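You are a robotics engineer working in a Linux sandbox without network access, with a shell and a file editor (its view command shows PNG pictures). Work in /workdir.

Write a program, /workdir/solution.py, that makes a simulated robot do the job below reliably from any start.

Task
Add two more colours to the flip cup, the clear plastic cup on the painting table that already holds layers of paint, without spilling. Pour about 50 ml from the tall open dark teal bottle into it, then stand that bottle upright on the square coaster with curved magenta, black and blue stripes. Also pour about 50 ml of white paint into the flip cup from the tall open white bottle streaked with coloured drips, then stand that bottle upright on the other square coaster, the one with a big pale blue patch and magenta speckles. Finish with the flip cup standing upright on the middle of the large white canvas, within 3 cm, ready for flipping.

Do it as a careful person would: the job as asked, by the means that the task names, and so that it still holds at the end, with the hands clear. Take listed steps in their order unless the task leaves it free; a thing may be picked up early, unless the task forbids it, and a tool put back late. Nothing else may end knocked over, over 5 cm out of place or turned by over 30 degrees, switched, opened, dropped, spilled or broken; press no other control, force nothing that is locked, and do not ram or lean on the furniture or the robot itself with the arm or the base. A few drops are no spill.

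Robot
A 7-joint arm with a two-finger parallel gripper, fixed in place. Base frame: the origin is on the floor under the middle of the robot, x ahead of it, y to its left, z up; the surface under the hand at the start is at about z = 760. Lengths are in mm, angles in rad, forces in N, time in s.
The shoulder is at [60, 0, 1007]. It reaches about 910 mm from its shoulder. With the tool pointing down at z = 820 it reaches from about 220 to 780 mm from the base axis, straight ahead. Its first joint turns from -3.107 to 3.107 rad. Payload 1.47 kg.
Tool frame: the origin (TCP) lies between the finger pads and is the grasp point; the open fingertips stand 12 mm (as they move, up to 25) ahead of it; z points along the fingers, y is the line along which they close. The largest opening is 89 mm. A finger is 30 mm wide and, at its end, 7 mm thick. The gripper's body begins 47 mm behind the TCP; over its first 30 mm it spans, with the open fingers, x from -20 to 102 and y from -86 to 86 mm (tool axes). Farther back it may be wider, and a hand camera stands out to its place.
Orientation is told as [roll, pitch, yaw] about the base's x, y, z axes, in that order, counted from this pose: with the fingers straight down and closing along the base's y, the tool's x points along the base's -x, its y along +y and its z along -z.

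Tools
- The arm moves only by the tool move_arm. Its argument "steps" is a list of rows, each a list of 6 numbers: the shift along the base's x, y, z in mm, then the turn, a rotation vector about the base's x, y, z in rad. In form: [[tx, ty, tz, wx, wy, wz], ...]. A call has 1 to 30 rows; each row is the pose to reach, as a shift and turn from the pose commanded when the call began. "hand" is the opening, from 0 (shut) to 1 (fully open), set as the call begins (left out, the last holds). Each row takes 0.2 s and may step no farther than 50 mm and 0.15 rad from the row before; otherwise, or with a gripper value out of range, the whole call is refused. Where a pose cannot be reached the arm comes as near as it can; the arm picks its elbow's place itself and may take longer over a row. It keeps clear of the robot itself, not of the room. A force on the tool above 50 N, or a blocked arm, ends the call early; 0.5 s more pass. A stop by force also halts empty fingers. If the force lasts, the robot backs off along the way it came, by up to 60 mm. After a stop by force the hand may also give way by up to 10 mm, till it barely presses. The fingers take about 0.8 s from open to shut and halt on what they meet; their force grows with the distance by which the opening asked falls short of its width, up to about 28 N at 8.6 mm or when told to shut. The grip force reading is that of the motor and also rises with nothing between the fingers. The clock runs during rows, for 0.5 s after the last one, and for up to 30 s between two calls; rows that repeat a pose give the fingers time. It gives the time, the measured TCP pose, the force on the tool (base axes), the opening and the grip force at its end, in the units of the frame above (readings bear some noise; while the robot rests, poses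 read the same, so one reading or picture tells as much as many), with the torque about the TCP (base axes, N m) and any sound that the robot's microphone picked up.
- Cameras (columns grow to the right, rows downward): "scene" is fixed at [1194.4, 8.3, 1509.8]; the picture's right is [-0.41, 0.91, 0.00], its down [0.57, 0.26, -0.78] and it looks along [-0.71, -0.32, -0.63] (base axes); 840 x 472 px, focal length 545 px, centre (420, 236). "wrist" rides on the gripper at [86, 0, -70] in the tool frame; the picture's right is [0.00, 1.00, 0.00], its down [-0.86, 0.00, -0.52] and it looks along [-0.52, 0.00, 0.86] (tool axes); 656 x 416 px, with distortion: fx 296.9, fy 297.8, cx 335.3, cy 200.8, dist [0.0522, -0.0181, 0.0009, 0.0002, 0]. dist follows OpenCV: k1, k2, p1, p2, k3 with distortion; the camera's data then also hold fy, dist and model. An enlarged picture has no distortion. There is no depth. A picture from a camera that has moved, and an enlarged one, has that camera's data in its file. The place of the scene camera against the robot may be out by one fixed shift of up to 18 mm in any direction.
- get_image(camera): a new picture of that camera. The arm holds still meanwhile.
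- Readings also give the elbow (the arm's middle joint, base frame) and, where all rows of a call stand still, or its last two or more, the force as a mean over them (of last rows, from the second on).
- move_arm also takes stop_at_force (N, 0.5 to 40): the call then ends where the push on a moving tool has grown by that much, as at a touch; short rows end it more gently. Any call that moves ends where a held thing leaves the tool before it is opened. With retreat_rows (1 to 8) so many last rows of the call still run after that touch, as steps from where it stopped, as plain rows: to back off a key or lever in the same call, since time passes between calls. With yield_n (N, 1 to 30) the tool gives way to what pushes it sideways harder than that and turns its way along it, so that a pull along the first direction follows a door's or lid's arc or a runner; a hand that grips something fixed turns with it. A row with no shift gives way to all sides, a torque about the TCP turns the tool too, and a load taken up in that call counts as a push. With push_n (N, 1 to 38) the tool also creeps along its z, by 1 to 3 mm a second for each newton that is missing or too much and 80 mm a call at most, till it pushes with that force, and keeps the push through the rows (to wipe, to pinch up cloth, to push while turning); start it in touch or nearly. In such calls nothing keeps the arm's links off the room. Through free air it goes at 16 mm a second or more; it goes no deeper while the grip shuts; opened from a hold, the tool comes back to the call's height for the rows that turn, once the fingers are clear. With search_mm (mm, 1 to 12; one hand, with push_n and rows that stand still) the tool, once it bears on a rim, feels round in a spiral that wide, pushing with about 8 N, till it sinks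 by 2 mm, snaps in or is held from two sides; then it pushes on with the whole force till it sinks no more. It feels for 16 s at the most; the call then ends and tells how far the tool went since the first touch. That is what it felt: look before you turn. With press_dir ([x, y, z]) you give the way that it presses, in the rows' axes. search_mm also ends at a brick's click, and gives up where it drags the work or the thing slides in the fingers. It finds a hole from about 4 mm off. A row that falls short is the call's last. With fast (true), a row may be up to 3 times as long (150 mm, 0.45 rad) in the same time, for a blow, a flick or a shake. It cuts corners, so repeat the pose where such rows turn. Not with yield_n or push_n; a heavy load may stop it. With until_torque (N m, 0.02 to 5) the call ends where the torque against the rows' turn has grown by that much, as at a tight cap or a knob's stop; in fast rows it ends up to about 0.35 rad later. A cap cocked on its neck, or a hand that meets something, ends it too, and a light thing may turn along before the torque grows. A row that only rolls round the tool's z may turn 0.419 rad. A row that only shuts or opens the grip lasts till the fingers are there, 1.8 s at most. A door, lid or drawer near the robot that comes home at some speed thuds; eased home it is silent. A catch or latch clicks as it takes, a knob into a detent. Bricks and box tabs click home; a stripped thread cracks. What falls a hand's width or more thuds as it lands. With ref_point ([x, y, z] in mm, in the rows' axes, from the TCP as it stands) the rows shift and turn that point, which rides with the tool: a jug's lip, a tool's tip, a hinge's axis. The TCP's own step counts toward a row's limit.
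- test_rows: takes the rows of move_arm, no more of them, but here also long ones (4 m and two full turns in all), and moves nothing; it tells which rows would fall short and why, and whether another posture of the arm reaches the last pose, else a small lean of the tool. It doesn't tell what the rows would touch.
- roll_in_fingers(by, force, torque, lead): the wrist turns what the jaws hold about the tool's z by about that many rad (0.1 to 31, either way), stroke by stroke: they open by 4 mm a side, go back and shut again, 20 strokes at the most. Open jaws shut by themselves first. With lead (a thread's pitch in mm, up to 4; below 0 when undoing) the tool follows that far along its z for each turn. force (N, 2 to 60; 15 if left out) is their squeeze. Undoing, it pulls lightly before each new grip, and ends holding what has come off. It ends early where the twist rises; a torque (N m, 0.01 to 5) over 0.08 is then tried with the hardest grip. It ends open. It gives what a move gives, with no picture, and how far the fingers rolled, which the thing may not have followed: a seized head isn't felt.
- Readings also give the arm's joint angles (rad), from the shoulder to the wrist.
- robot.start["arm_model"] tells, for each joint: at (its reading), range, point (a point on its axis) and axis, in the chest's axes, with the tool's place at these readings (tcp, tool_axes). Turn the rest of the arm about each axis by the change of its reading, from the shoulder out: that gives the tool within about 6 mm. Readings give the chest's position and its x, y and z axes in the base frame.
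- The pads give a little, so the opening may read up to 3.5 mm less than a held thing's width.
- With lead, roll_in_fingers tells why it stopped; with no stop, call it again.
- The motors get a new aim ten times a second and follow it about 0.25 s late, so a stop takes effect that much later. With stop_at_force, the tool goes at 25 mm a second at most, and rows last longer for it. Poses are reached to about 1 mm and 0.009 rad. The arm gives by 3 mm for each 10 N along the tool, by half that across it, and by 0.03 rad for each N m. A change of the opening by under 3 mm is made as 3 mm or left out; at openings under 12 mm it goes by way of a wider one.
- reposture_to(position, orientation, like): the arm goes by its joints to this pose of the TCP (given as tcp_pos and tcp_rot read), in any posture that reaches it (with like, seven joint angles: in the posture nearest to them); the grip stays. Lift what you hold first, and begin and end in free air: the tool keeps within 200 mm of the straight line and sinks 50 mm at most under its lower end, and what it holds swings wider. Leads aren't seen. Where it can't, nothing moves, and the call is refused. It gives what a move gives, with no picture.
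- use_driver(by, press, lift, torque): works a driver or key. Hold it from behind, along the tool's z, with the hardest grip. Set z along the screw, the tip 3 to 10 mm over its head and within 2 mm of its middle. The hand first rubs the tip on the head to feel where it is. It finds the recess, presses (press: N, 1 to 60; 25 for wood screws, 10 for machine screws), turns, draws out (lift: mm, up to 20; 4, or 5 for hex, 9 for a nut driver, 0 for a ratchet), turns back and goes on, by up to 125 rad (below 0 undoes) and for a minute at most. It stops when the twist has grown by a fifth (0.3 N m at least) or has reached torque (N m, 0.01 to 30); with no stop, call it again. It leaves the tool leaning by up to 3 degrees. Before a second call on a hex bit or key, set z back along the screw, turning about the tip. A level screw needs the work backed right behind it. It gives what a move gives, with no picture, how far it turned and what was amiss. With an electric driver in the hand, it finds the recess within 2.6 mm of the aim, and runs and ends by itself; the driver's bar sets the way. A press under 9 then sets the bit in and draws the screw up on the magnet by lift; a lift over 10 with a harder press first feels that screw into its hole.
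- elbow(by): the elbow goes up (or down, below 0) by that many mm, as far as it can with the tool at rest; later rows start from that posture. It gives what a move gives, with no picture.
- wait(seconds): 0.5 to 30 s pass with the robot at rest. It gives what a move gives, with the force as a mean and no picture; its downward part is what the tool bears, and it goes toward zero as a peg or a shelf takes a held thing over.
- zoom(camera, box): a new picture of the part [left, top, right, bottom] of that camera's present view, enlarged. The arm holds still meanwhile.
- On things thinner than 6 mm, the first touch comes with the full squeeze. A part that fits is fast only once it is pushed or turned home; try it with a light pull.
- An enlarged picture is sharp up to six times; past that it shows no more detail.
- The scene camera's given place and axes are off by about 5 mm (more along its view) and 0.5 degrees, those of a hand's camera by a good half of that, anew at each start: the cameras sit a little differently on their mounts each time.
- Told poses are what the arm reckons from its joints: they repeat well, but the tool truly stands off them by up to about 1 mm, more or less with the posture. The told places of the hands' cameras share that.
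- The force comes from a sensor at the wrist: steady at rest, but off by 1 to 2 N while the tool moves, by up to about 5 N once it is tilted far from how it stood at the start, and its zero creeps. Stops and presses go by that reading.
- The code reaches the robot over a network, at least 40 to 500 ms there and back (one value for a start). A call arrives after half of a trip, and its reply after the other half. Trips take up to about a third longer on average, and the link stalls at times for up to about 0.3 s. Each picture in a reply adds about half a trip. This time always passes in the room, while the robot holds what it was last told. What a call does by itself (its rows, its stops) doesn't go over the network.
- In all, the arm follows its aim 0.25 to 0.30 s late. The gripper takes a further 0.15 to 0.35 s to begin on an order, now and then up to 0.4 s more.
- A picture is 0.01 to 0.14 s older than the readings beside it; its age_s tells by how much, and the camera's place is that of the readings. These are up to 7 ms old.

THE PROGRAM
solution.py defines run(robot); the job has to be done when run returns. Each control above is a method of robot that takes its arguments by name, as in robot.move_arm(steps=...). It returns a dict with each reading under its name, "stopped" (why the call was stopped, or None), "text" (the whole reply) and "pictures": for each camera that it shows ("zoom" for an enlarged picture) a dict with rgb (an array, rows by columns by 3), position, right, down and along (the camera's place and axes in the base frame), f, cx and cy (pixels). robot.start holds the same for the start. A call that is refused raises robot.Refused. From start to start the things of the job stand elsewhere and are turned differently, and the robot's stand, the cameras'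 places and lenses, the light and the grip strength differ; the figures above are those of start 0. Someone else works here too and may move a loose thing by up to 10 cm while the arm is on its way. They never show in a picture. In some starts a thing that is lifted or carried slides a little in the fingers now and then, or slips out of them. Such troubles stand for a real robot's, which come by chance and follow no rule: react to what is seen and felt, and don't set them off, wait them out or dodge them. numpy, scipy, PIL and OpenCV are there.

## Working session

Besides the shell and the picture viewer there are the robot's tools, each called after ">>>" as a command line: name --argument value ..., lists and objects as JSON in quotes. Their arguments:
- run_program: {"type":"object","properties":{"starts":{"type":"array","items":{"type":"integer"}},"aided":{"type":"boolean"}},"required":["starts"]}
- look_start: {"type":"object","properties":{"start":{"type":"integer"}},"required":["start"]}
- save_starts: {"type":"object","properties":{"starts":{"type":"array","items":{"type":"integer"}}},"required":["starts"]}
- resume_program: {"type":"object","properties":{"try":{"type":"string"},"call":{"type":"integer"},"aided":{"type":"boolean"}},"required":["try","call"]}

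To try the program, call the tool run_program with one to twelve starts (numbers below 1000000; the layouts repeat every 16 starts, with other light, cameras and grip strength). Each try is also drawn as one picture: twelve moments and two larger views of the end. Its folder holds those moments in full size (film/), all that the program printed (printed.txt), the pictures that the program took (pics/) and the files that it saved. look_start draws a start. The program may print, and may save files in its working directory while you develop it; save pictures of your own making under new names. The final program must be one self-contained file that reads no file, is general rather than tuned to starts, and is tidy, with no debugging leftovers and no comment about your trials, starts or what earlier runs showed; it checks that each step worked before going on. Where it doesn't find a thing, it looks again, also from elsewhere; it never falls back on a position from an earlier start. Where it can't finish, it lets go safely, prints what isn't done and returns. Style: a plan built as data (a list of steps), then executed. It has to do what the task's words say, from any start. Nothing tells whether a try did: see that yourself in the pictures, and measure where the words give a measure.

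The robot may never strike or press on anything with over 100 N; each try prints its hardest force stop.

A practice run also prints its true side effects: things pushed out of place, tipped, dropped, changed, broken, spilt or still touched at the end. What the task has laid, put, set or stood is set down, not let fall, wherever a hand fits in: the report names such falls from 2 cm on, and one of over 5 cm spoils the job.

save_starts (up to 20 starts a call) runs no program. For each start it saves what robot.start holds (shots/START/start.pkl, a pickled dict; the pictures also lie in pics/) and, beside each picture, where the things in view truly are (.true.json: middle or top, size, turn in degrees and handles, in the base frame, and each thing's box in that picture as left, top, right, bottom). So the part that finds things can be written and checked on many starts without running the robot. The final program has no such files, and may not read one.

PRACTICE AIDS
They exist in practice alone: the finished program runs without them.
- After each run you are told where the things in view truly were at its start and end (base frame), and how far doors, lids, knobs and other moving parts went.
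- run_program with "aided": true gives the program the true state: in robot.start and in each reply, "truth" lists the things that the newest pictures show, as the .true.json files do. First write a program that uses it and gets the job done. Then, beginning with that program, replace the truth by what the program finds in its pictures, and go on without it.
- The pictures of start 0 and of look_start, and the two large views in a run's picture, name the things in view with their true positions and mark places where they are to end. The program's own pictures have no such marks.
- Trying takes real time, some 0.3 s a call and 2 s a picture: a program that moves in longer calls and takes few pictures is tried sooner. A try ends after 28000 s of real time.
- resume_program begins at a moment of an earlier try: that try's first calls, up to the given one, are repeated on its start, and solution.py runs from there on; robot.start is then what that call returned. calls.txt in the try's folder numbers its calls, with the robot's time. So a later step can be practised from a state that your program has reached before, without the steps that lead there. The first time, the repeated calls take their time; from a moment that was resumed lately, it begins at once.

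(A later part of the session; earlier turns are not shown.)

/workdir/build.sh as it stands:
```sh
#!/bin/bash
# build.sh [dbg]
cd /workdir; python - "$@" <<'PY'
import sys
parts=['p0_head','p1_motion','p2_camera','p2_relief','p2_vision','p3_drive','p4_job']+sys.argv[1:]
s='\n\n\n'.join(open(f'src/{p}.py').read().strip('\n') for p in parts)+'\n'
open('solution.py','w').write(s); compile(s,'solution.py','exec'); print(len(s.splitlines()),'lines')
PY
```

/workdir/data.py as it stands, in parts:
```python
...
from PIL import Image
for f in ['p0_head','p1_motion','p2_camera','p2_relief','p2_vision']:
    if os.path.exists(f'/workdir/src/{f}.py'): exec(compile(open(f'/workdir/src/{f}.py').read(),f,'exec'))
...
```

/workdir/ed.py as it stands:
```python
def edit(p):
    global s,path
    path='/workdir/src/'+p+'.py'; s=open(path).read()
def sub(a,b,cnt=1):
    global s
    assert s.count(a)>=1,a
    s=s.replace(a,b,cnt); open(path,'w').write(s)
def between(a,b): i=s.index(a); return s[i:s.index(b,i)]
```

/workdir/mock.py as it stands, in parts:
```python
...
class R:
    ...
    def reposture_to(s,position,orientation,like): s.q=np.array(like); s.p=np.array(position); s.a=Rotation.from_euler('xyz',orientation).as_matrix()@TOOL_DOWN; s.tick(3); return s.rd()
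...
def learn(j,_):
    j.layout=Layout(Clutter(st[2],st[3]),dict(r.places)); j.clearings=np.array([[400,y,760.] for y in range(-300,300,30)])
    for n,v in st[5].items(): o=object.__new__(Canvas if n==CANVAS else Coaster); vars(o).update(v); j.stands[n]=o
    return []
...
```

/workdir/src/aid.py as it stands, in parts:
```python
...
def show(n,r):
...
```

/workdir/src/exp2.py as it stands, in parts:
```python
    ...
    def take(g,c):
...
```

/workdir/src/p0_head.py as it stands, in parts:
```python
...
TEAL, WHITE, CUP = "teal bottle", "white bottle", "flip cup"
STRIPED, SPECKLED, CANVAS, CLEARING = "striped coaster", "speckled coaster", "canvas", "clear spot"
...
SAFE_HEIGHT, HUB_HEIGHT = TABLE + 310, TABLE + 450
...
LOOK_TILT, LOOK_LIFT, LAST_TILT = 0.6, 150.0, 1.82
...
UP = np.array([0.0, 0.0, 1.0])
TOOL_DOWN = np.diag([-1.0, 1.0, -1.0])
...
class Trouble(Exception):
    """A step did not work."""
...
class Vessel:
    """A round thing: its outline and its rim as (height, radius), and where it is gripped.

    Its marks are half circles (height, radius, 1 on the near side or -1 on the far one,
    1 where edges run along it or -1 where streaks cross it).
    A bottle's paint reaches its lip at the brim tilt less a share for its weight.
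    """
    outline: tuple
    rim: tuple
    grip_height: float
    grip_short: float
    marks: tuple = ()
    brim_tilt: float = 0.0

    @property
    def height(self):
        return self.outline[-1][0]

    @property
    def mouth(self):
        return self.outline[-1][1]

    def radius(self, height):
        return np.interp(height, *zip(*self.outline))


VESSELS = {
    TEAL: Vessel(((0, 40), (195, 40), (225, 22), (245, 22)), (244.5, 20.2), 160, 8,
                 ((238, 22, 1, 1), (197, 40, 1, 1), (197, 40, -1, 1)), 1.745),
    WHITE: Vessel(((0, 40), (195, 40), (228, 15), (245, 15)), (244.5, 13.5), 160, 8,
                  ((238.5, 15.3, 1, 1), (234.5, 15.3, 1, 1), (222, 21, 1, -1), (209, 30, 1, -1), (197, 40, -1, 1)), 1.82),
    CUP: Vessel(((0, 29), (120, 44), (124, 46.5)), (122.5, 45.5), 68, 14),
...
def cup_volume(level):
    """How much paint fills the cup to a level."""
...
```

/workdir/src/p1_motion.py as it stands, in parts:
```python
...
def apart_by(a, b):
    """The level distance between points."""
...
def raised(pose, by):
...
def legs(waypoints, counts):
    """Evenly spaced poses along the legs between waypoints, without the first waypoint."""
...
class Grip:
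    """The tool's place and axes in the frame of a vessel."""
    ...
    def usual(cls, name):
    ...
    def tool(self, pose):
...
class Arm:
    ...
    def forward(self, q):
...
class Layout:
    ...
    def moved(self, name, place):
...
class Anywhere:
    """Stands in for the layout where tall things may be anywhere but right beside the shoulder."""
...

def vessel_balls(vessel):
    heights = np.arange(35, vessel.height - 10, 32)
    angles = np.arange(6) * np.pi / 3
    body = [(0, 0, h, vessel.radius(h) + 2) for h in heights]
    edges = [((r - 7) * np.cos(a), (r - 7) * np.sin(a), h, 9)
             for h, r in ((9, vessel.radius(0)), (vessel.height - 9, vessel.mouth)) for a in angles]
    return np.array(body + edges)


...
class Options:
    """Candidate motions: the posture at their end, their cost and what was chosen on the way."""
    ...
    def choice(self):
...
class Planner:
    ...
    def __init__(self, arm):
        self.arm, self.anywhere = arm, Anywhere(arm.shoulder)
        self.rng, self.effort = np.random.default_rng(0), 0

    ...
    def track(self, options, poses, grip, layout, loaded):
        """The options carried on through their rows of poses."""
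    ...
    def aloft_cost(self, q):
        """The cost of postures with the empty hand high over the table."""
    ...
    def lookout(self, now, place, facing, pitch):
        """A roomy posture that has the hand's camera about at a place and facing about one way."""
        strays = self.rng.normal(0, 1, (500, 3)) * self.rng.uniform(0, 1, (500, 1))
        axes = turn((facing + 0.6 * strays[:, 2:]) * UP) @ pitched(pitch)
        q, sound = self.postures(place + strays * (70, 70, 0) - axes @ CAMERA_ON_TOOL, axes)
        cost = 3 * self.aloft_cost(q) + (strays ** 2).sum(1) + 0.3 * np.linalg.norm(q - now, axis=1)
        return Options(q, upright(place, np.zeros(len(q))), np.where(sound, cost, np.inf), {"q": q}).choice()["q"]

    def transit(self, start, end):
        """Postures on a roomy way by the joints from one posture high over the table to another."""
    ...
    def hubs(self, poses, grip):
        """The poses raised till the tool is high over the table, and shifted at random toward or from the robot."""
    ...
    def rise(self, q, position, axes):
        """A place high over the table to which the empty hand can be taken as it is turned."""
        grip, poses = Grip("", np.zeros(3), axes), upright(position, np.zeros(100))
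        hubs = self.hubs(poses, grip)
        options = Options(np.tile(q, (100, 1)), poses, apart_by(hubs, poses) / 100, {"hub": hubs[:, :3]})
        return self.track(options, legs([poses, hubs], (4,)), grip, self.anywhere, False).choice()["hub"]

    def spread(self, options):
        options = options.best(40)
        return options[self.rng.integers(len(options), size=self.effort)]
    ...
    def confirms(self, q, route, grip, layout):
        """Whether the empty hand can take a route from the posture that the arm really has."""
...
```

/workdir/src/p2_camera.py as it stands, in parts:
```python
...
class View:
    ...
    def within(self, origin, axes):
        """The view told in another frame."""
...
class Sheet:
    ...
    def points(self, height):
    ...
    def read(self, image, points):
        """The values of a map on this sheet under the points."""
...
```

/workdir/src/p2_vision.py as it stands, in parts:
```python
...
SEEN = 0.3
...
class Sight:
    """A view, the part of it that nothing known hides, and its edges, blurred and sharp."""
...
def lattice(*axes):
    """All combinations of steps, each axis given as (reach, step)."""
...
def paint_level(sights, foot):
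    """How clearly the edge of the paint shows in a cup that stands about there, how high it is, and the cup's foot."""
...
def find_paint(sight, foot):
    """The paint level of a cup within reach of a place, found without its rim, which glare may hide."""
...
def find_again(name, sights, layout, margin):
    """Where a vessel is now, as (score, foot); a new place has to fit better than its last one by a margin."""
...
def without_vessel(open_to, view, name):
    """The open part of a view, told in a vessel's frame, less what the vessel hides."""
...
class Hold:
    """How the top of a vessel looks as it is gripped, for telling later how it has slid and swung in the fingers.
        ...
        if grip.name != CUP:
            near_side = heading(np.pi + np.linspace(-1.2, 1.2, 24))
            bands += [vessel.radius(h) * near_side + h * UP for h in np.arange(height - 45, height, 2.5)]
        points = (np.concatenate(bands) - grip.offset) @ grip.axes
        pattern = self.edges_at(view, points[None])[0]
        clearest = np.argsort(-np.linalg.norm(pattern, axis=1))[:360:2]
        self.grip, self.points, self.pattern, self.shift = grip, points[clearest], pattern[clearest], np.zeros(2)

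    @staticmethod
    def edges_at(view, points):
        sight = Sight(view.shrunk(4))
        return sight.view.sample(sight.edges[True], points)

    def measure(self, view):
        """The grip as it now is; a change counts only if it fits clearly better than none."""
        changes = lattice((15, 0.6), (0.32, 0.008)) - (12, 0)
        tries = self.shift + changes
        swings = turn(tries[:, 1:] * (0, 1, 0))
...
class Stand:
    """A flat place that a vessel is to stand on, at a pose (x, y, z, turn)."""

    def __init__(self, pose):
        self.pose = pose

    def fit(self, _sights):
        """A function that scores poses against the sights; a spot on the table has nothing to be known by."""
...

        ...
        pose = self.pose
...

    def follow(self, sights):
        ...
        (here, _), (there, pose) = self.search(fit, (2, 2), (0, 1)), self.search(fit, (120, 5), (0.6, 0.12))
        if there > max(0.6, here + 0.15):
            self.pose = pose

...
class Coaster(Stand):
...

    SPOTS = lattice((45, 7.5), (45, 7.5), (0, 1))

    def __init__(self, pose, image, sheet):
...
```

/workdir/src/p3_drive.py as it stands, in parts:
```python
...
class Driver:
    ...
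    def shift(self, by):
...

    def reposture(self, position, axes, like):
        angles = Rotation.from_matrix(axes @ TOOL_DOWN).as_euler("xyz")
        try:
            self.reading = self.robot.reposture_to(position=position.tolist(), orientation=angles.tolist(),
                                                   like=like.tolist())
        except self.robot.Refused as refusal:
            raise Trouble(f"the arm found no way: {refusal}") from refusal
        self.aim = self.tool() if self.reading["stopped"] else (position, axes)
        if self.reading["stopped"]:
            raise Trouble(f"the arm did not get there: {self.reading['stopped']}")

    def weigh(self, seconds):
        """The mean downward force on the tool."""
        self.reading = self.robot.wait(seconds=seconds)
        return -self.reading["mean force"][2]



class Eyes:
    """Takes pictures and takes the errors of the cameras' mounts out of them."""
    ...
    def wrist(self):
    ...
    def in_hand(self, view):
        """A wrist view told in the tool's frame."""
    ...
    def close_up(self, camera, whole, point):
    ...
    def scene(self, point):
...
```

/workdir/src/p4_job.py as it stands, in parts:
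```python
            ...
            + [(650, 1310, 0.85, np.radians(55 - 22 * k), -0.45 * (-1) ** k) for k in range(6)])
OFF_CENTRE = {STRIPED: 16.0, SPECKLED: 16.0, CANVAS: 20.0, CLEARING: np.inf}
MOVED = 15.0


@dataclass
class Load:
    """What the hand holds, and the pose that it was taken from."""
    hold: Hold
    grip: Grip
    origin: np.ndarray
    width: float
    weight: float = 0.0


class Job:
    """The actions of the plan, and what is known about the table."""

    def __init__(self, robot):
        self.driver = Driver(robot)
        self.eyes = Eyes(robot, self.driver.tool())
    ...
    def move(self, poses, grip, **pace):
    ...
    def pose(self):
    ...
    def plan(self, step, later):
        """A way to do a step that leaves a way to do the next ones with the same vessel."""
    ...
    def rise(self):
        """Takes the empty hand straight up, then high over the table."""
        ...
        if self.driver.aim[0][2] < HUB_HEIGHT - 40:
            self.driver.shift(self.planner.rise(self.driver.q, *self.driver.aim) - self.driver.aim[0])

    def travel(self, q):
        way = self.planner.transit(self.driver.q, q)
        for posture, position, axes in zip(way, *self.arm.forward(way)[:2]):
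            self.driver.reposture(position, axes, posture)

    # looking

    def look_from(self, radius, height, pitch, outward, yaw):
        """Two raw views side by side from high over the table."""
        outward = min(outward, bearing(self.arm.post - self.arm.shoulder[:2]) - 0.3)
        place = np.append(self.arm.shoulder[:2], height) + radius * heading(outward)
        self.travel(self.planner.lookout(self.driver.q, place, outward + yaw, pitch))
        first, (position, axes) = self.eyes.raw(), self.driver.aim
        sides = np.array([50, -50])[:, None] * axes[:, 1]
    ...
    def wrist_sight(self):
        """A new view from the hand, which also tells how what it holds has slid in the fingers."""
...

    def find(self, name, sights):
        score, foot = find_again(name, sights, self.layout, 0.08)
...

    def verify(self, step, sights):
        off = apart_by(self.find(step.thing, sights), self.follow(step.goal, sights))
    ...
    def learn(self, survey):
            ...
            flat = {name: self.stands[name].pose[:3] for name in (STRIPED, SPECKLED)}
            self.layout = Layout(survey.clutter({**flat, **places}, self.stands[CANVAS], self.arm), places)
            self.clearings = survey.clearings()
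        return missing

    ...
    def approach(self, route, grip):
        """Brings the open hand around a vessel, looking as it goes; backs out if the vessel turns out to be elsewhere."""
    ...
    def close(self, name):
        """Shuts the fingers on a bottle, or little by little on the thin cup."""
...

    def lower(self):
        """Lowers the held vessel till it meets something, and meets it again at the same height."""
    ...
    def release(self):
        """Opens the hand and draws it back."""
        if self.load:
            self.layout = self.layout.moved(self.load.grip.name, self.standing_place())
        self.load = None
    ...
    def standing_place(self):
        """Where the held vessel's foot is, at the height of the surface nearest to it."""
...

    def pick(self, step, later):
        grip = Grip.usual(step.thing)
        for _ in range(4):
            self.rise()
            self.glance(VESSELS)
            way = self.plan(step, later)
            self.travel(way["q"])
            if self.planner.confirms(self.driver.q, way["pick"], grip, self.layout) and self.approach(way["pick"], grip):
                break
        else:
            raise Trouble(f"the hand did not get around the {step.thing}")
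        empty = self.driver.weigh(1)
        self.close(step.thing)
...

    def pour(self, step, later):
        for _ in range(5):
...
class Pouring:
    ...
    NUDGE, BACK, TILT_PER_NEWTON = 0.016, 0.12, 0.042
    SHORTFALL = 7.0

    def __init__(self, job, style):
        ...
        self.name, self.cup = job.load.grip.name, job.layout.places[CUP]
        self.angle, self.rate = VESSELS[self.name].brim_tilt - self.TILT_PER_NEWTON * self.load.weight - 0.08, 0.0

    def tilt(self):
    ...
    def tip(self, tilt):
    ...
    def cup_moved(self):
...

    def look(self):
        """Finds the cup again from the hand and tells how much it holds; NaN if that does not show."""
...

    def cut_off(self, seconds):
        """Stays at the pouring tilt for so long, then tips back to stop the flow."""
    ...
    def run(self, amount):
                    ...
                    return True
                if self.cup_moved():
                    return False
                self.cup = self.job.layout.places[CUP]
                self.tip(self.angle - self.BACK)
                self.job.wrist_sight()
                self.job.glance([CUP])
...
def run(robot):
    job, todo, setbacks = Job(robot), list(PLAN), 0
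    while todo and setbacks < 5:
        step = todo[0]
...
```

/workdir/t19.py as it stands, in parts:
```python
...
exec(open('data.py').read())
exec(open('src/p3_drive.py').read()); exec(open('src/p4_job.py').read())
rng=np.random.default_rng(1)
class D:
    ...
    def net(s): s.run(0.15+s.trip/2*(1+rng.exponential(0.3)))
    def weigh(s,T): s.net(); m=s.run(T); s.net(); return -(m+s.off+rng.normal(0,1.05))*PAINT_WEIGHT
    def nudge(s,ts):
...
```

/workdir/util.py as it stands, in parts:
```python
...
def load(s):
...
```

```bash
cd /workdir && grep -h "hold\|picked\|closed\|##\|lowered" runs/013_start51/log.txt runs/013_start55/log.txt runs/013_start49/log.txt| cut -c1-110 | grep -v "make room\|survey" | awk '{printf "%s | ", $0; if (NR%2==0) print ""}' | sed 's/  */ /g'
```

```text
 115.0 p031 closed 78.8 20.0 [0.5, 0.6, 3.5] | 118.6 p032 picked weight 5.40 | 
 118.6 p032 ## done: pick teal bottle | 118.6 p033 hold [-0. 0.] w 78.8 | 
 142.0 p036 hold [-1.2 -0.01] w 78.0 | 149.3 p038 hold [-1.8 0.02] w 78.0 | 
 217.8 p040 hold [-1.8 0.02] w 78.0 | 224.6 p042 hold [-3.6 0.09] w 77.2 | 
 242.0 p044 hold [-5.4 0.12] w 77.2 | 249.9 p046 hold [-6. 0.11] w 77.2 | 
 266.5 p048 hold [-12. 0.12] w 76.8 | 275.3 p049 ## done: pour 50 ml from teal bottle -> flip cup | 
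 275.3 p050 hold [-12.6 0.12] w 76.8 | 287.4 p054 hold [-17.4 0.1] w 76.8 | 
 292.6 p056 hold [-17.4 0.1] w 76.8 | 301.1 p057 lowered [ 35.83 590.91 769.18 2.85 0. 0. ] | 
 307.6 p060 ## failed: stand teal bottle -> striped coaster: the teal bottle stands 17 mm off the middle of th | 431.9 p091 closed 79.6 20.0 [1.0, 0.2, 2.7] | 
 435.5 p092 picked weight 4.01 | 435.5 p092 ## done: pick teal bottle | 
 435.5 p093 hold [-15.6 0.01] w 79.6 | 445.6 p097 hold [-15.6 0.01] w 79.6 | 
 450.0 p099 hold [-15.6 0.01] w 79.6 | 458.8 p100 lowered [ 36.21 590.98 768.39 3.05 -0. 0. ] | 
 465.8 p103 ## done: stand teal bottle -> striped coaster | 498.8 p110 closed 79.2 19.8 [1.5, -0.6, 3.2] | 
 503.0 p111 picked weight 1.85 | 503.0 p111 ## done: pick white bottle | 
 503.0 p112 hold [-17.4 0.01] w 78.8 | 513.6 p114 ## failed: pour 50 ml from white bottle -> flip cup: the arm did not get there: stopped in row 6: | 
 633.4 p145 closed 76.8 20.0 [1.2, -0.2, -0.6] | 637.0 p146 picked weight 6.44 | 
 637.0 p146 ## done: pick white bottle | 637.0 p147 hold [-0. 0.] w 76.8 | 
 655.3 p150 hold [-0. 0.] w 76.8 | 663.5 p152 hold [-0. 0.] w 76.8 | 
 727.9 p154 hold [-0. 0.] w 76.8 | 736.6 p156 ## done: pour 50 ml from white bottle -> flip cup | 
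 736.6 p157 hold [-0. 0.] w 76.8 | 747.9 p161 hold [-0. 0.] w 76.8 | 
 752.9 p163 hold [-0. 0.] w 76.8 | 761.6 p164 lowered [200.07 693.84 767.6 2.48 -0. -0. ] | 
 768.1 p167 ## failed: stand white bottle -> speckled coaster: the white bottle stands 110 mm off the middle o | 882.3 p198 closed 76.8 20.6 [2.0, 0.4, 2.2] | 
 886.0 p199 picked weight 6.62 | 886.0 p199 ## done: pick white bottle | 
 886.0 p200 hold [-0. 0.] w 76.8 | 895.4 p204 hold [-0. 0.] w 76.8 | 
 901.5 p206 hold [-0. 0.] w 76.8 | 910.9 p207 lowered [194.84 693.79 768.09 2.44 0. 0. ] | 
 917.4 p210 ## failed: stand white bottle -> speckled coaster: the white bottle stands 105 mm off the middle o | 1033.6 p241 closed 76.8 20.4 [2.3, -0.3, 2.0] | 
1037.2 p242 picked weight 6.26 | 1037.2 p242 ## done: pick white bottle | 
1037.2 p243 hold [-0. 0.] w 76.8 | 1046.4 p247 hold [-0. 0.] w 76.8 | 
1051.5 p249 hold [-0. 0.] w 76.8 | 1060.0 p250 lowered [197.48 693.89 768.19 2.52 -0. 0. ] | 
1066.6 p253 ## failed: stand white bottle -> speckled coaster: the white bottle stands 105 mm off the middle o | 126.4 p031 closed 78.9 27.6 [-1.8, 0.2, 2.1] | 
 129.9 p032 picked weight 5.22 | 129.9 p032 ## done: pick teal bottle | 
 129.9 p033 hold [-0. 0.] w 78.9 | 153.1 p036 hold [-1.2 -0.01] w 78.0 | 
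 160.7 p038 hold [-1.2 -0.01] w 78.0 | 212.0 p040 hold [-1.2 0.05] w 77.5 | 
 219.2 p042 hold [-1.2 0.06] w 77.5 | 235.8 p044 hold [-1.2 0.06] w 77.5 | 
 242.7 p046 hold [-5.4 0.1] w 77.3 | 257.4 p048 hold [-12.6 0.1] w 76.8 | 
 264.4 p049 ## done: pour 50 ml from teal bottle -> flip cup | 264.4 p050 hold [-24. 0.1] w 76.8 | 
 275.3 p054 hold [-24. 0.1] w 76.8 | 280.1 p056 hold [-24. 0.1] w 76.8 | 
 288.6 p057 lowered [ 80.43 502.04 768.5 -3.02 -0. 0. ] | 294.8 p060 ## done: stand teal bottle -> striped coaster | 
 331.6 p067 closed 78.4 28.2 [-0.1, -1.1, -0.8] | 335.0 p068 picked weight 4.19 | 
 335.0 p068 ## done: pick white bottle | 335.0 p069 hold [-0. 0.] w 78.4 | 
 353.5 p072 hold [-0. 0.02] w 77.5 | 361.0 p074 hold [-0.6 0.02] w 77.5 | 
 411.0 p076 hold [-0. 0.02] w 77.5 | 425.0 p078 hold [-0. 0.02] w 77.5 | 
 440.0 p080 hold [-0. 0.02] w 77.5 | 446.9 p081 ## done: pour 50 ml from white bottle -> flip cup | 
 446.9 p082 hold [0.6 0.02] w 77.5 | 458.6 p086 hold [-0. 0.02] w 77.5 | 
 463.8 p088 hold [-0. 0.02] w 77.5 | 472.7 p089 lowered [137.03 666.38 767.83 2.7 0. -0. ] | 
 479.0 p092 ## done: stand white bottle -> speckled coaster | 528.1 p100 closed 73.6 12.7 [-0.7, -0.3, -1.4] | 
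 531.6 p101 picked weight 3.24 | 531.6 p101 ## done: pick flip cup | 
 531.6 p102 hold [-0. 0.] w 73.6 | 541.5 p106 hold [-0. 0.] w 73.6 | 
 545.8 p108 hold [ 0.6 -0.02] w 73.6 | 553.8 p109 lowered [597.92 498.85 840.22 1.61 0. -0. ] | 
 560.3 p112 ## done: stand flip cup -> canvas | 572.0 p115 ## done: inspect teal bottle -> striped coaster | 
 580.6 p118 ## done: inspect white bottle -> speckled coaster | 590.2 p121 ## done: inspect flip cup -> canvas | 
 131.1 p032 closed 73.2 12.1 [-0.5, -1.6, -0.2] | 134.7 p033 picked weight 2.33 | 
 134.7 p033 ## done: pick flip cup | 134.7 p034 hold [-0. 0.] w 73.2 | 
 140.8 p038 hold [-0. -0.02] w 73.2 | 142.8 p040 hold [-0. -0.01] w 73.2 | 
 149.3 p041 lowered [335.77 539.79 760.77 -0.1 -0. -0.01] | 156.7 p044 ## done: stand flip cup -> clear spot | 
 212.4 p051 closed 76.8 28.1 [-2.4, -1.1, 3.4] | 215.9 p052 picked weight 3.97 | 
 215.9 p052 ## done: pick teal bottle | 215.9 p053 hold [-0. 0.] w 76.8 | 
 235.8 p056 hold [-15. 0.05] w 76.8 | 243.5 p058 hold [-15. 0.05] w 76.8 | 
 298.4 p060 hold [-14.4 0.05] w 76.8 | 306.1 p061 ## done: pour 50 ml from teal bottle -> flip cup | 
 306.1 p062 hold [-14.4 0.05] w 76.8 | 317.9 p066 hold [-14.4 0.05] w 76.8 | 
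 321.9 p068 hold [-14.4 0.05] w 76.8 | 330.9 p069 lowered [135.8 576.56 767.83 3.04 0. -0. ] | 
 337.3 p072 ## done: stand teal bottle -> striped coaster | 375.9 p079 closed 77.5 27.6 [2.5, -0.7, -0.1] | 
 379.4 p080 picked weight 4.44 | 379.4 p080 ## done: pick white bottle | 
 379.4 p081 hold [-0. 0.] w 77.5 | 397.9 p084 hold [-7.8 0. ] w 76.8 | 
 405.7 p086 hold [-12.6 0.04] w 76.8 | 458.4 p088 hold [-15. 0.03] w 76.8 | 
 468.5 p090 hold [-15. 0.03] w 76.8 | 486.5 p092 hold [-16.2 0.02] w 76.8 | 
 497.9 p093 ## done: pour 50 ml from white bottle -> flip cup | 497.9 p094 hold [-16.2 0.02] w 76.8 | 
 510.9 p098 hold [-21. 0.03] w 76.8 | 515.5 p100 hold [-21. 0.03] w 76.8 | 
 525.0 p101 lowered [188.01 803.6 763.34 2.28 -0. -0. ] | 531.5 p104 ## done: stand white bottle -> speckled coaster | 
 580.6 p112 closed 73.6 13.0 [2.1, -1.7, 0.0] | 584.2 p113 picked weight 3.90 | 
 584.2 p113 ## done: pick flip cup | 584.2 p114 hold [-1.8 0. ] w 73.2 | 
 593.2 p118 hold [-1.8 0. ] w 73.2 | 597.1 p120 hold [-1.8 0. ] w 73.2 | 
 605.1 p121 lowered [644.96 499.62 839.73 1.49 0. -0. ] | 611.7 p124 ## done: stand flip cup -> canvas | 
 623.7 p127 ## done: inspect teal bottle -> striped coaster | 632.5 p130 ## failed: inspect white bottle -> speckled coaster: the white bottle stands 106 mm off the middle | 
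 694.7 p157 ## failed: pick white bottle: no clear way was found for the white bottle | 785.0 p184 ## failed: pick white bottle: no clear way was found for the white bottle | 
 875.8 p211 ## failed: pick white bottle: no clear way was found for the white bottle | 979.2 p238 ## failed: pick white bottle: no clear way was found for the white bottle | 
```

```bash
cd /workdir && python - <<'E'
exec(open('ed.py').read())
edit('p1_motion')
sub(between('@dataclass\nclass Anywhere','def vessel_balls'),'''@dataclass
class Aloft:
    """Stands in for the layout on long ways: tall things may be anywhere but right beside the shoulder.

    Lower space that a known layout shows to be well clear is allowed, but counts as cramped.
    """
    shoulder: np.ndarray
    known: Layout = None

    def gap(self, points, without=None):
        gap = np.maximum(points[..., 2] - (SAFE_HEIGHT - 40), 230 - apart_by(points, self.shoulder))
        return np.maximum(gap, np.minimum(self.known.gap(points, without) - 25, 75)) if self.known else gap


''')
sub('self.arm, self.anywhere = arm, Anywhere(arm.shoulder)','self.arm, self.aloft = arm, Aloft(arm.shoulder)')
sub('self.anywhere','self.aloft',9)
sub('''        options = Options(np.tile(q, (100, 1)), poses, apart_by(hubs, poses) / 100, {"hub": hubs[:, :3]})
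        return self.track(options, legs([poses, hubs], (4,)), grip, self.aloft, False).choice()["hub"]
''','''        options = Options(np.tile(q, (100, 1)), poses, apart_by(hubs, poses) / 100, {"hub": hubs[:, :3]})
        options = self.track(options, legs([poses, hubs], (4,)), grip, self.aloft.known or self.aloft, False)
        options.cost += 3 * np.minimum(10, self.aloft_cost(options.q))
        return options.choice()["hub"]
''')
edit('p2_vision')
sub('''    """A flat place that a vessel is to stand on, at a pose (x, y, z, turn)."""

''','''    """A flat place that a vessel is to stand on, at a pose (x, y, z, turn)."""

    SURE = 0.6

''')
sub('if there > max(0.6, here + 0.15):','if there > max(self.SURE, here + 0.1):')
sub('''    SPOTS = lattice((45, 7.5), (45, 7.5), (0, 1))
''','''    SURE, SPOTS = 0.85, lattice((45, 7.5), (45, 7.5), (0, 1))
''')
sub('''    @staticmethod
    def edges_at(view, points):''','''    @property
    def slide(self):
        return -self.shift[0]

    @staticmethod
    def edges_at(view, points):''')
edit('p3_drive')
sub(between('    def reposture(','    def weigh'),'''    def reposture(self, position, axes, like):
        """Goes to a tool pose by the joints; tells whether the arm found a way."""
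        angles = Rotation.from_matrix(axes @ TOOL_DOWN).as_euler("xyz")
        try:
            self.reading = self.robot.reposture_to(position=position.tolist(), orientation=angles.tolist(),
                                                   like=like.tolist())
        except self.robot.Refused:
            return False
        self.aim = self.tool() if self.reading["stopped"] else (position, axes)
        if self.reading["stopped"]:
            raise Trouble(f"the arm did not get there: {self.reading['stopped']}")
        return True

''')
sub('''        return -self.reading["mean force"][2]



''','''        return -self.reading["mean force"][2]


''')
edit('p4_job')
sub('OFF_CENTRE = {STRIPED: 16.0, SPECKLED: 16.0, CANVAS: 20.0, CLEARING: np.inf}\nMOVED = 15.0',
    'OFF_CENTRE = {STRIPED: 18.0, SPECKLED: 18.0, CANVAS: 20.0, CLEARING: np.inf}\nMOVED, MOST_SETBACKS = 15.0, 8')
sub(between('    def travel(','    # looking'),'''    def travel(self, q):
        """Takes the empty hand over the table to a posture; tells whether the arm found a way."""
        for _ in range(3):
            way = self.planner.transit(self.driver.q, q)
            if all(map(self.driver.reposture, *self.arm.forward(way)[:2], way)):
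                return True
        return False

''')
sub('''        self.travel(self.planner.lookout(self.driver.q, place, outward + yaw, pitch))
''','''        if not self.travel(self.planner.lookout(self.driver.q, place, outward + yaw, pitch)):
            raise Trouble("the arm found no way to where it would look from")
''')
sub(between('    def find(self','    def verify'),'''    def past_vessels(self, sight):
        """A sight less what the standing vessels hide."""
        open_to = sight.open_to
        for name in self.standing():
            open_to = without_vessel(open_to, sight.view.within(self.layout.places[name], np.eye(3)), name)
        return Sight(sight.view, open_to)

    def standing(self):
        return [name for name in VESSELS if not self.load or name != self.load.grip.name]

    def find(self, name, sights):
        score, foot = find_again(name, sights, self.layout, 0.08)
        if score < SEEN:
            raise Trouble(f"the {name} is not seen standing where it should")
        self.layout.places[name] = foot
        return foot

    def glance(self, names):
        """Looks from afar whether someone has moved any of these vessels."""
        for name in names:
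            last = self.layout.places[name]
            sight = self.sight(self.eyes.scene(last + 0.8 * VESSELS[name].height * UP))
            score, foot = find_again(name, [sight], self.layout, 0.2)
            if score > SEEN + 0.1 and apart_by(foot, last) > MOVED:
                self.layout.places[name] = foot

    def follow(self, goal, sights):
        """The middle of a stand, as these sights and the scene camera show it."""
        stand = self.stands[goal]
        stand.follow([self.past_vessels(sight) for sight in (*sights, self.sight(self.eyes.scene(stand.pose[:3])))])
        return stand.pose[:3]

''')
sub('self.glance(VESSELS)','self.glance(self.standing())',5)
sub('''self.arm), places)
''','''self.arm), places)
            self.planner.aloft.known = self.layout
''')
sub('self.layout = self.layout.moved(self.load.grip.name, self.standing_place())','self.layout.places[self.load.grip.name] = self.standing_place()')
sub(between('    def pick(self','    def pour(self'),'''    def pick(self, step, later):
        grip = Grip.usual(step.thing)
        for _ in range(6):
            self.rise()
            self.glance(self.standing())
            way = self.plan(step, later)
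            if (self.travel(way["q"]) and self.planner.confirms(self.driver.q, way["pick"], grip, self.layout)
                    and self.approach(way["pick"], grip) and self.take(grip)):
                return
        raise Trouble(f"the hand did not get hold of the {step.thing}")

''')
sub('''    def lower(self):''','''    def take(self, grip):
        """Grips the vessel between the fingers and lifts it a little; leaves it standing if it slides at that."""
        empty = self.driver.weigh(1)
        self.close(grip.name)
        hold = Hold(grip, self.eyes.in_hand(self.eyes.wrist()))
        self.load = Load(hold, grip, grip.pose(*self.driver.aim), self.driver.width)
        self.move(raised(self.load.origin, 20), grip, step=8)
        self.load.weight = self.driver.weigh(1) - empty
        self.wrist_sight()
        if hold.slide > 10:
            self.move(self.load.origin, self.load.grip, step=4)
            self.release()
        return self.load is not None

    def lower(self):''')
sub('''        self.angle, self.rate = VESSELS[self.name].brim_tilt - self.TILT_PER_NEWTON * self.load.weight - 0.08, 0.0
''','''        self.angle = VESSELS[self.name].brim_tilt - self.TILT_PER_NEWTON * max(self.load.weight, 4.3) - 0.08
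        self.rate = 0.0
''')
sub('SHORTFALL = 7.0','SHORTFALL, MOST_SLIDE = 7.0, 28.0')
sub(between('    def look(self)','    def cut_off'),'''    def level_at(self, view, foot):
        return paint_level([self.job.sight(self.job.eyes.close_up("wrist", view, foot + 85 * UP))], foot)

    def look(self):
        """Finds the cup again from the hand and tells how much it holds; NaN if that does not show."""
        job, last = self.job, self.job.layout.places[CUP]
        self.tip(LOOK_TILT)
        self.driver.weigh(3)
        sight = job.wrist_sight()
        score, level, foot = self.level_at(sight.view, last)
        if score < 0.35:
            elsewhere = self.level_at(sight.view, find_paint(sight, last)[2])
            score, level, foot = elsewhere if elsewhere[0] > 0.35 else (score, level, foot)
        if score < 0.18:
            job.find(CUP, [sight, job.sight(job.eyes.scene(last + 100 * UP))])
            return np.nan
        job.layout.places[CUP] = foot
        return cup_volume(level)

''')
sub('''                if self.cup_moved():
                    return False
                self.cup =''','''                if self.cup_moved():
                    return False
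                if self.load.hold.slide > self.MOST_SLIDE:
                    raise Trouble(f"the {self.name} has slid far in the fingers")
                self.cup =''')
sub('setbacks < 5','setbacks < MOST_SETBACKS')
E
grep -n "anywhere\|Anywhere\|layout = " src/p*.py
```

```text
src/p1_motion.py:194:    """Stands in for the layout on long ways: tall things may be anywhere but right beside the shoulder.
src/p1_motion.py:407:            layout = layout.moved(name, place)
src/p2_vision.py:39:        """For each point of level circles, how much darker it is just inside than anywhere just outside."""
src/p4_job.py:148:            self.layout = Layout(survey.clutter({**flat, **places}, self.stands[CANVAS], self.arm), places)
```

```bash
cd /workdir && python - <<'E'
exec(open('ed.py').read())
edit('p4_job')
sub('''            self.driver.shift(self.planner.rise(self.driver.q, *self.driver.aim) - self.driver.aim[0])
''','''            self.driver.shift(self.planner.rise(self.driver.q, *self.driver.aim) - self.driver.aim[0])
''')
edit('p1_motion')
sub('''        return options.choice()["hub"]
''','''        return options.choice()["hub"] if np.isfinite(options.cost).any() else position
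''')
sub('"""A place high over the table to which the empty hand can be taken as it is turned."""','"""A place high over the table to which the empty hand can be taken as it is turned, else where it is."""')
E
sed -i 's/j.clearings=np.array/j.planner.aloft.known=j.layout; j.clearings=np.array/' mock.py; ./build.sh dbg; (timeout 500 python mock.py runs/013_start50 "Coaster.follow=lambda s,x:None;Canvas.follow=lambda s,x:None" 2>&1 | tail -8; grep -v "find\|hold\|follow" /tmp/mock/log.txt | cut -c1-150)
```

```text
1832 lines
/workdir/mock.py:15: RuntimeWarning: invalid value encountered in arccos
  t=np.arccos((s.a@Grip.usual(s.held).axes.T)[2,2])
poured {'teal ': 50, 'white': 50} clock 476.79999999999666
{'teal bottle': np.float64(50.22324459996588), 'white bottle': np.float64(49.94556019525338), 'flip cup': 0} {'teal bottle': array([ 83.62, 529.26, 767.  ]), 'white bottle': array([151.87, 828.01, 767.  ]), 'flip cup': array([595.24, 498.97, 837.6 ])} 476.79999999999666
  87.7 p024 ## done: survey
  87.7 p024 make room [] False
  87.7 p024 ## done: make room
  87.7 p027 plan ['pick', 'pour', 'stand'] teal  cost 20.2 e10000 42s [  0.56   1.61 275.   110.  ]
 113.5 p031 closed 75 12 [0, 0, -4.5]
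 117.4 p033 picked weight 4.50
 117.4 p033 ## done: pick teal bottle
 117.4 p036 plan ['pour', 'stand'] teal  cost 12.4 e4000 14s [  0.56   1.6  275.   110.  ]
 129.2 p038 LEVEL teal  205.0 score 0.60 cup [260.62 554.76 760.  ]
 191.1 p040 DOSE teal  wanted 50.0 felt 32.5 tilt 1.588 rate 1.5 weight 4.50
 198.6 p042 LEVEL teal  242.2 score 0.60 cup [260.62 554.76 760.  ]
 216.4 p044 DOSE teal  wanted 12.8 felt 12.8 tilt 1.594 rate 1.1 weight 4.50
 223.9 p046 LEVEL teal  255.2 score 0.60 cup [260.62 554.76 760.  ]
 227.2 p046 ## done: pour 50 ml from teal bottle -> flip cup
 227.2 p050 plan ['stand'] teal  cost 2.3 e1500 2s 
 238.2 p054 stopped force [np.float64(75.76588694031597), np.float64(527.7291041648408), np.float64(927.0000000000001)] [0, 0, np.float64(-3.942521984
 238.7 p054 stopped force [np.float64(75.76588694031597), np.float64(527.7291041648408), np.float64(927.0000000000002)] [0, 0, np.float64(-3.942521984
 238.7 p054 lowered [ 83.62 529.26 767.     0.19  -0.    -0.  ]
 246.0 p057 ## done: stand teal bottle -> striped coaster
 248.9 p060 plan ['pick', 'pour', 'stand'] white cost 8.8 e1500 5s [  2.38  -1.48 275.   110.  ]
 277.7 p064 closed 75 12 [0, 0, -4.5]
 281.6 p066 picked weight 4.50
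 281.6 p066 ## done: pick white bottle
 281.6 p069 plan ['pour', 'stand'] white cost 8.5 e1500 4s [  2.45  -1.44 275.    45.  ]
 293.2 p071 LEVEL white 255.2 score 0.60 cup [260.62 554.76 760.  ]
 355.0 p073 DOSE white wanted 50.0 felt 32.5 tilt 1.695 rate 2.2 weight 4.50
 362.9 p075 LEVEL white 293.5 score 0.60 cup [260.62 554.76 760.  ]
 376.5 p077 DOSE white wanted 11.8 felt 11.8 tilt 1.701 rate 2.1 weight 4.50
 384.4 p079 LEVEL white 305.2 score 0.60 cup [260.62 554.76 760.  ]
 387.7 p079 ## done: pour 50 ml from white bottle -> flip cup
 387.7 p083 plan ['stand'] white cost 2.4 e1500 2s 
 398.7 p087 stopped force [np.float64(156.3718480004658), np.float64(821.4021313240218), np.float64(927.0000000000002)] [0, 0, np.float64(-3.945604281
 399.2 p087 stopped force [np.float64(156.3718480004658), np.float64(821.4021313240218), np.float64(927.0000000000002)] [0, 0, np.float64(-3.945604281
 399.2 p087 lowered [151.87 828.01 767.     2.17  -0.    -0.  ]
 406.5 p090 ## done: stand white bottle -> speckled coaster
 409.4 p093 plan ['pick', 'stand'] flip  cost 4.4 e1500 2s 
 435.1 p098 closed 75 12 [0, 0, -4.5]
 439.0 p100 picked weight 4.50
 439.0 p100 ## done: pick flip cup
 439.0 p104 plan ['stand'] flip  cost 2.5 e1500 2s 
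 450.6 p108 stopped force [np.float64(595.319041588899), np.float64(484.97304493540275), np.float64(905.5974731445312)] [0, 0, -4.5] 75
 451.1 p108 stopped force [np.float64(595.319041588899), np.float64(484.97304493540275), np.float64(905.5974731445312)] [0, 0, -4.5] 75
 451.1 p108 lowered [595.24 498.97 837.6    1.58  -0.     0.  ]
 458.6 p111 ## done: stand flip cup -> canvas
 466.6 p114 ## done: inspect teal bottle -> striped coaster
 471.7 p117 ## done: inspect white bottle -> speckled coaster
 476.8 p120 ## done: inspect flip cup -> canvas
 476.8 p120 ## {'teal bottle': np.float64(50.22324459996588), 'white bottle': np.float64(49.94556019525338), 'flip cup': 0} {'teal bottle': array([ 83
```

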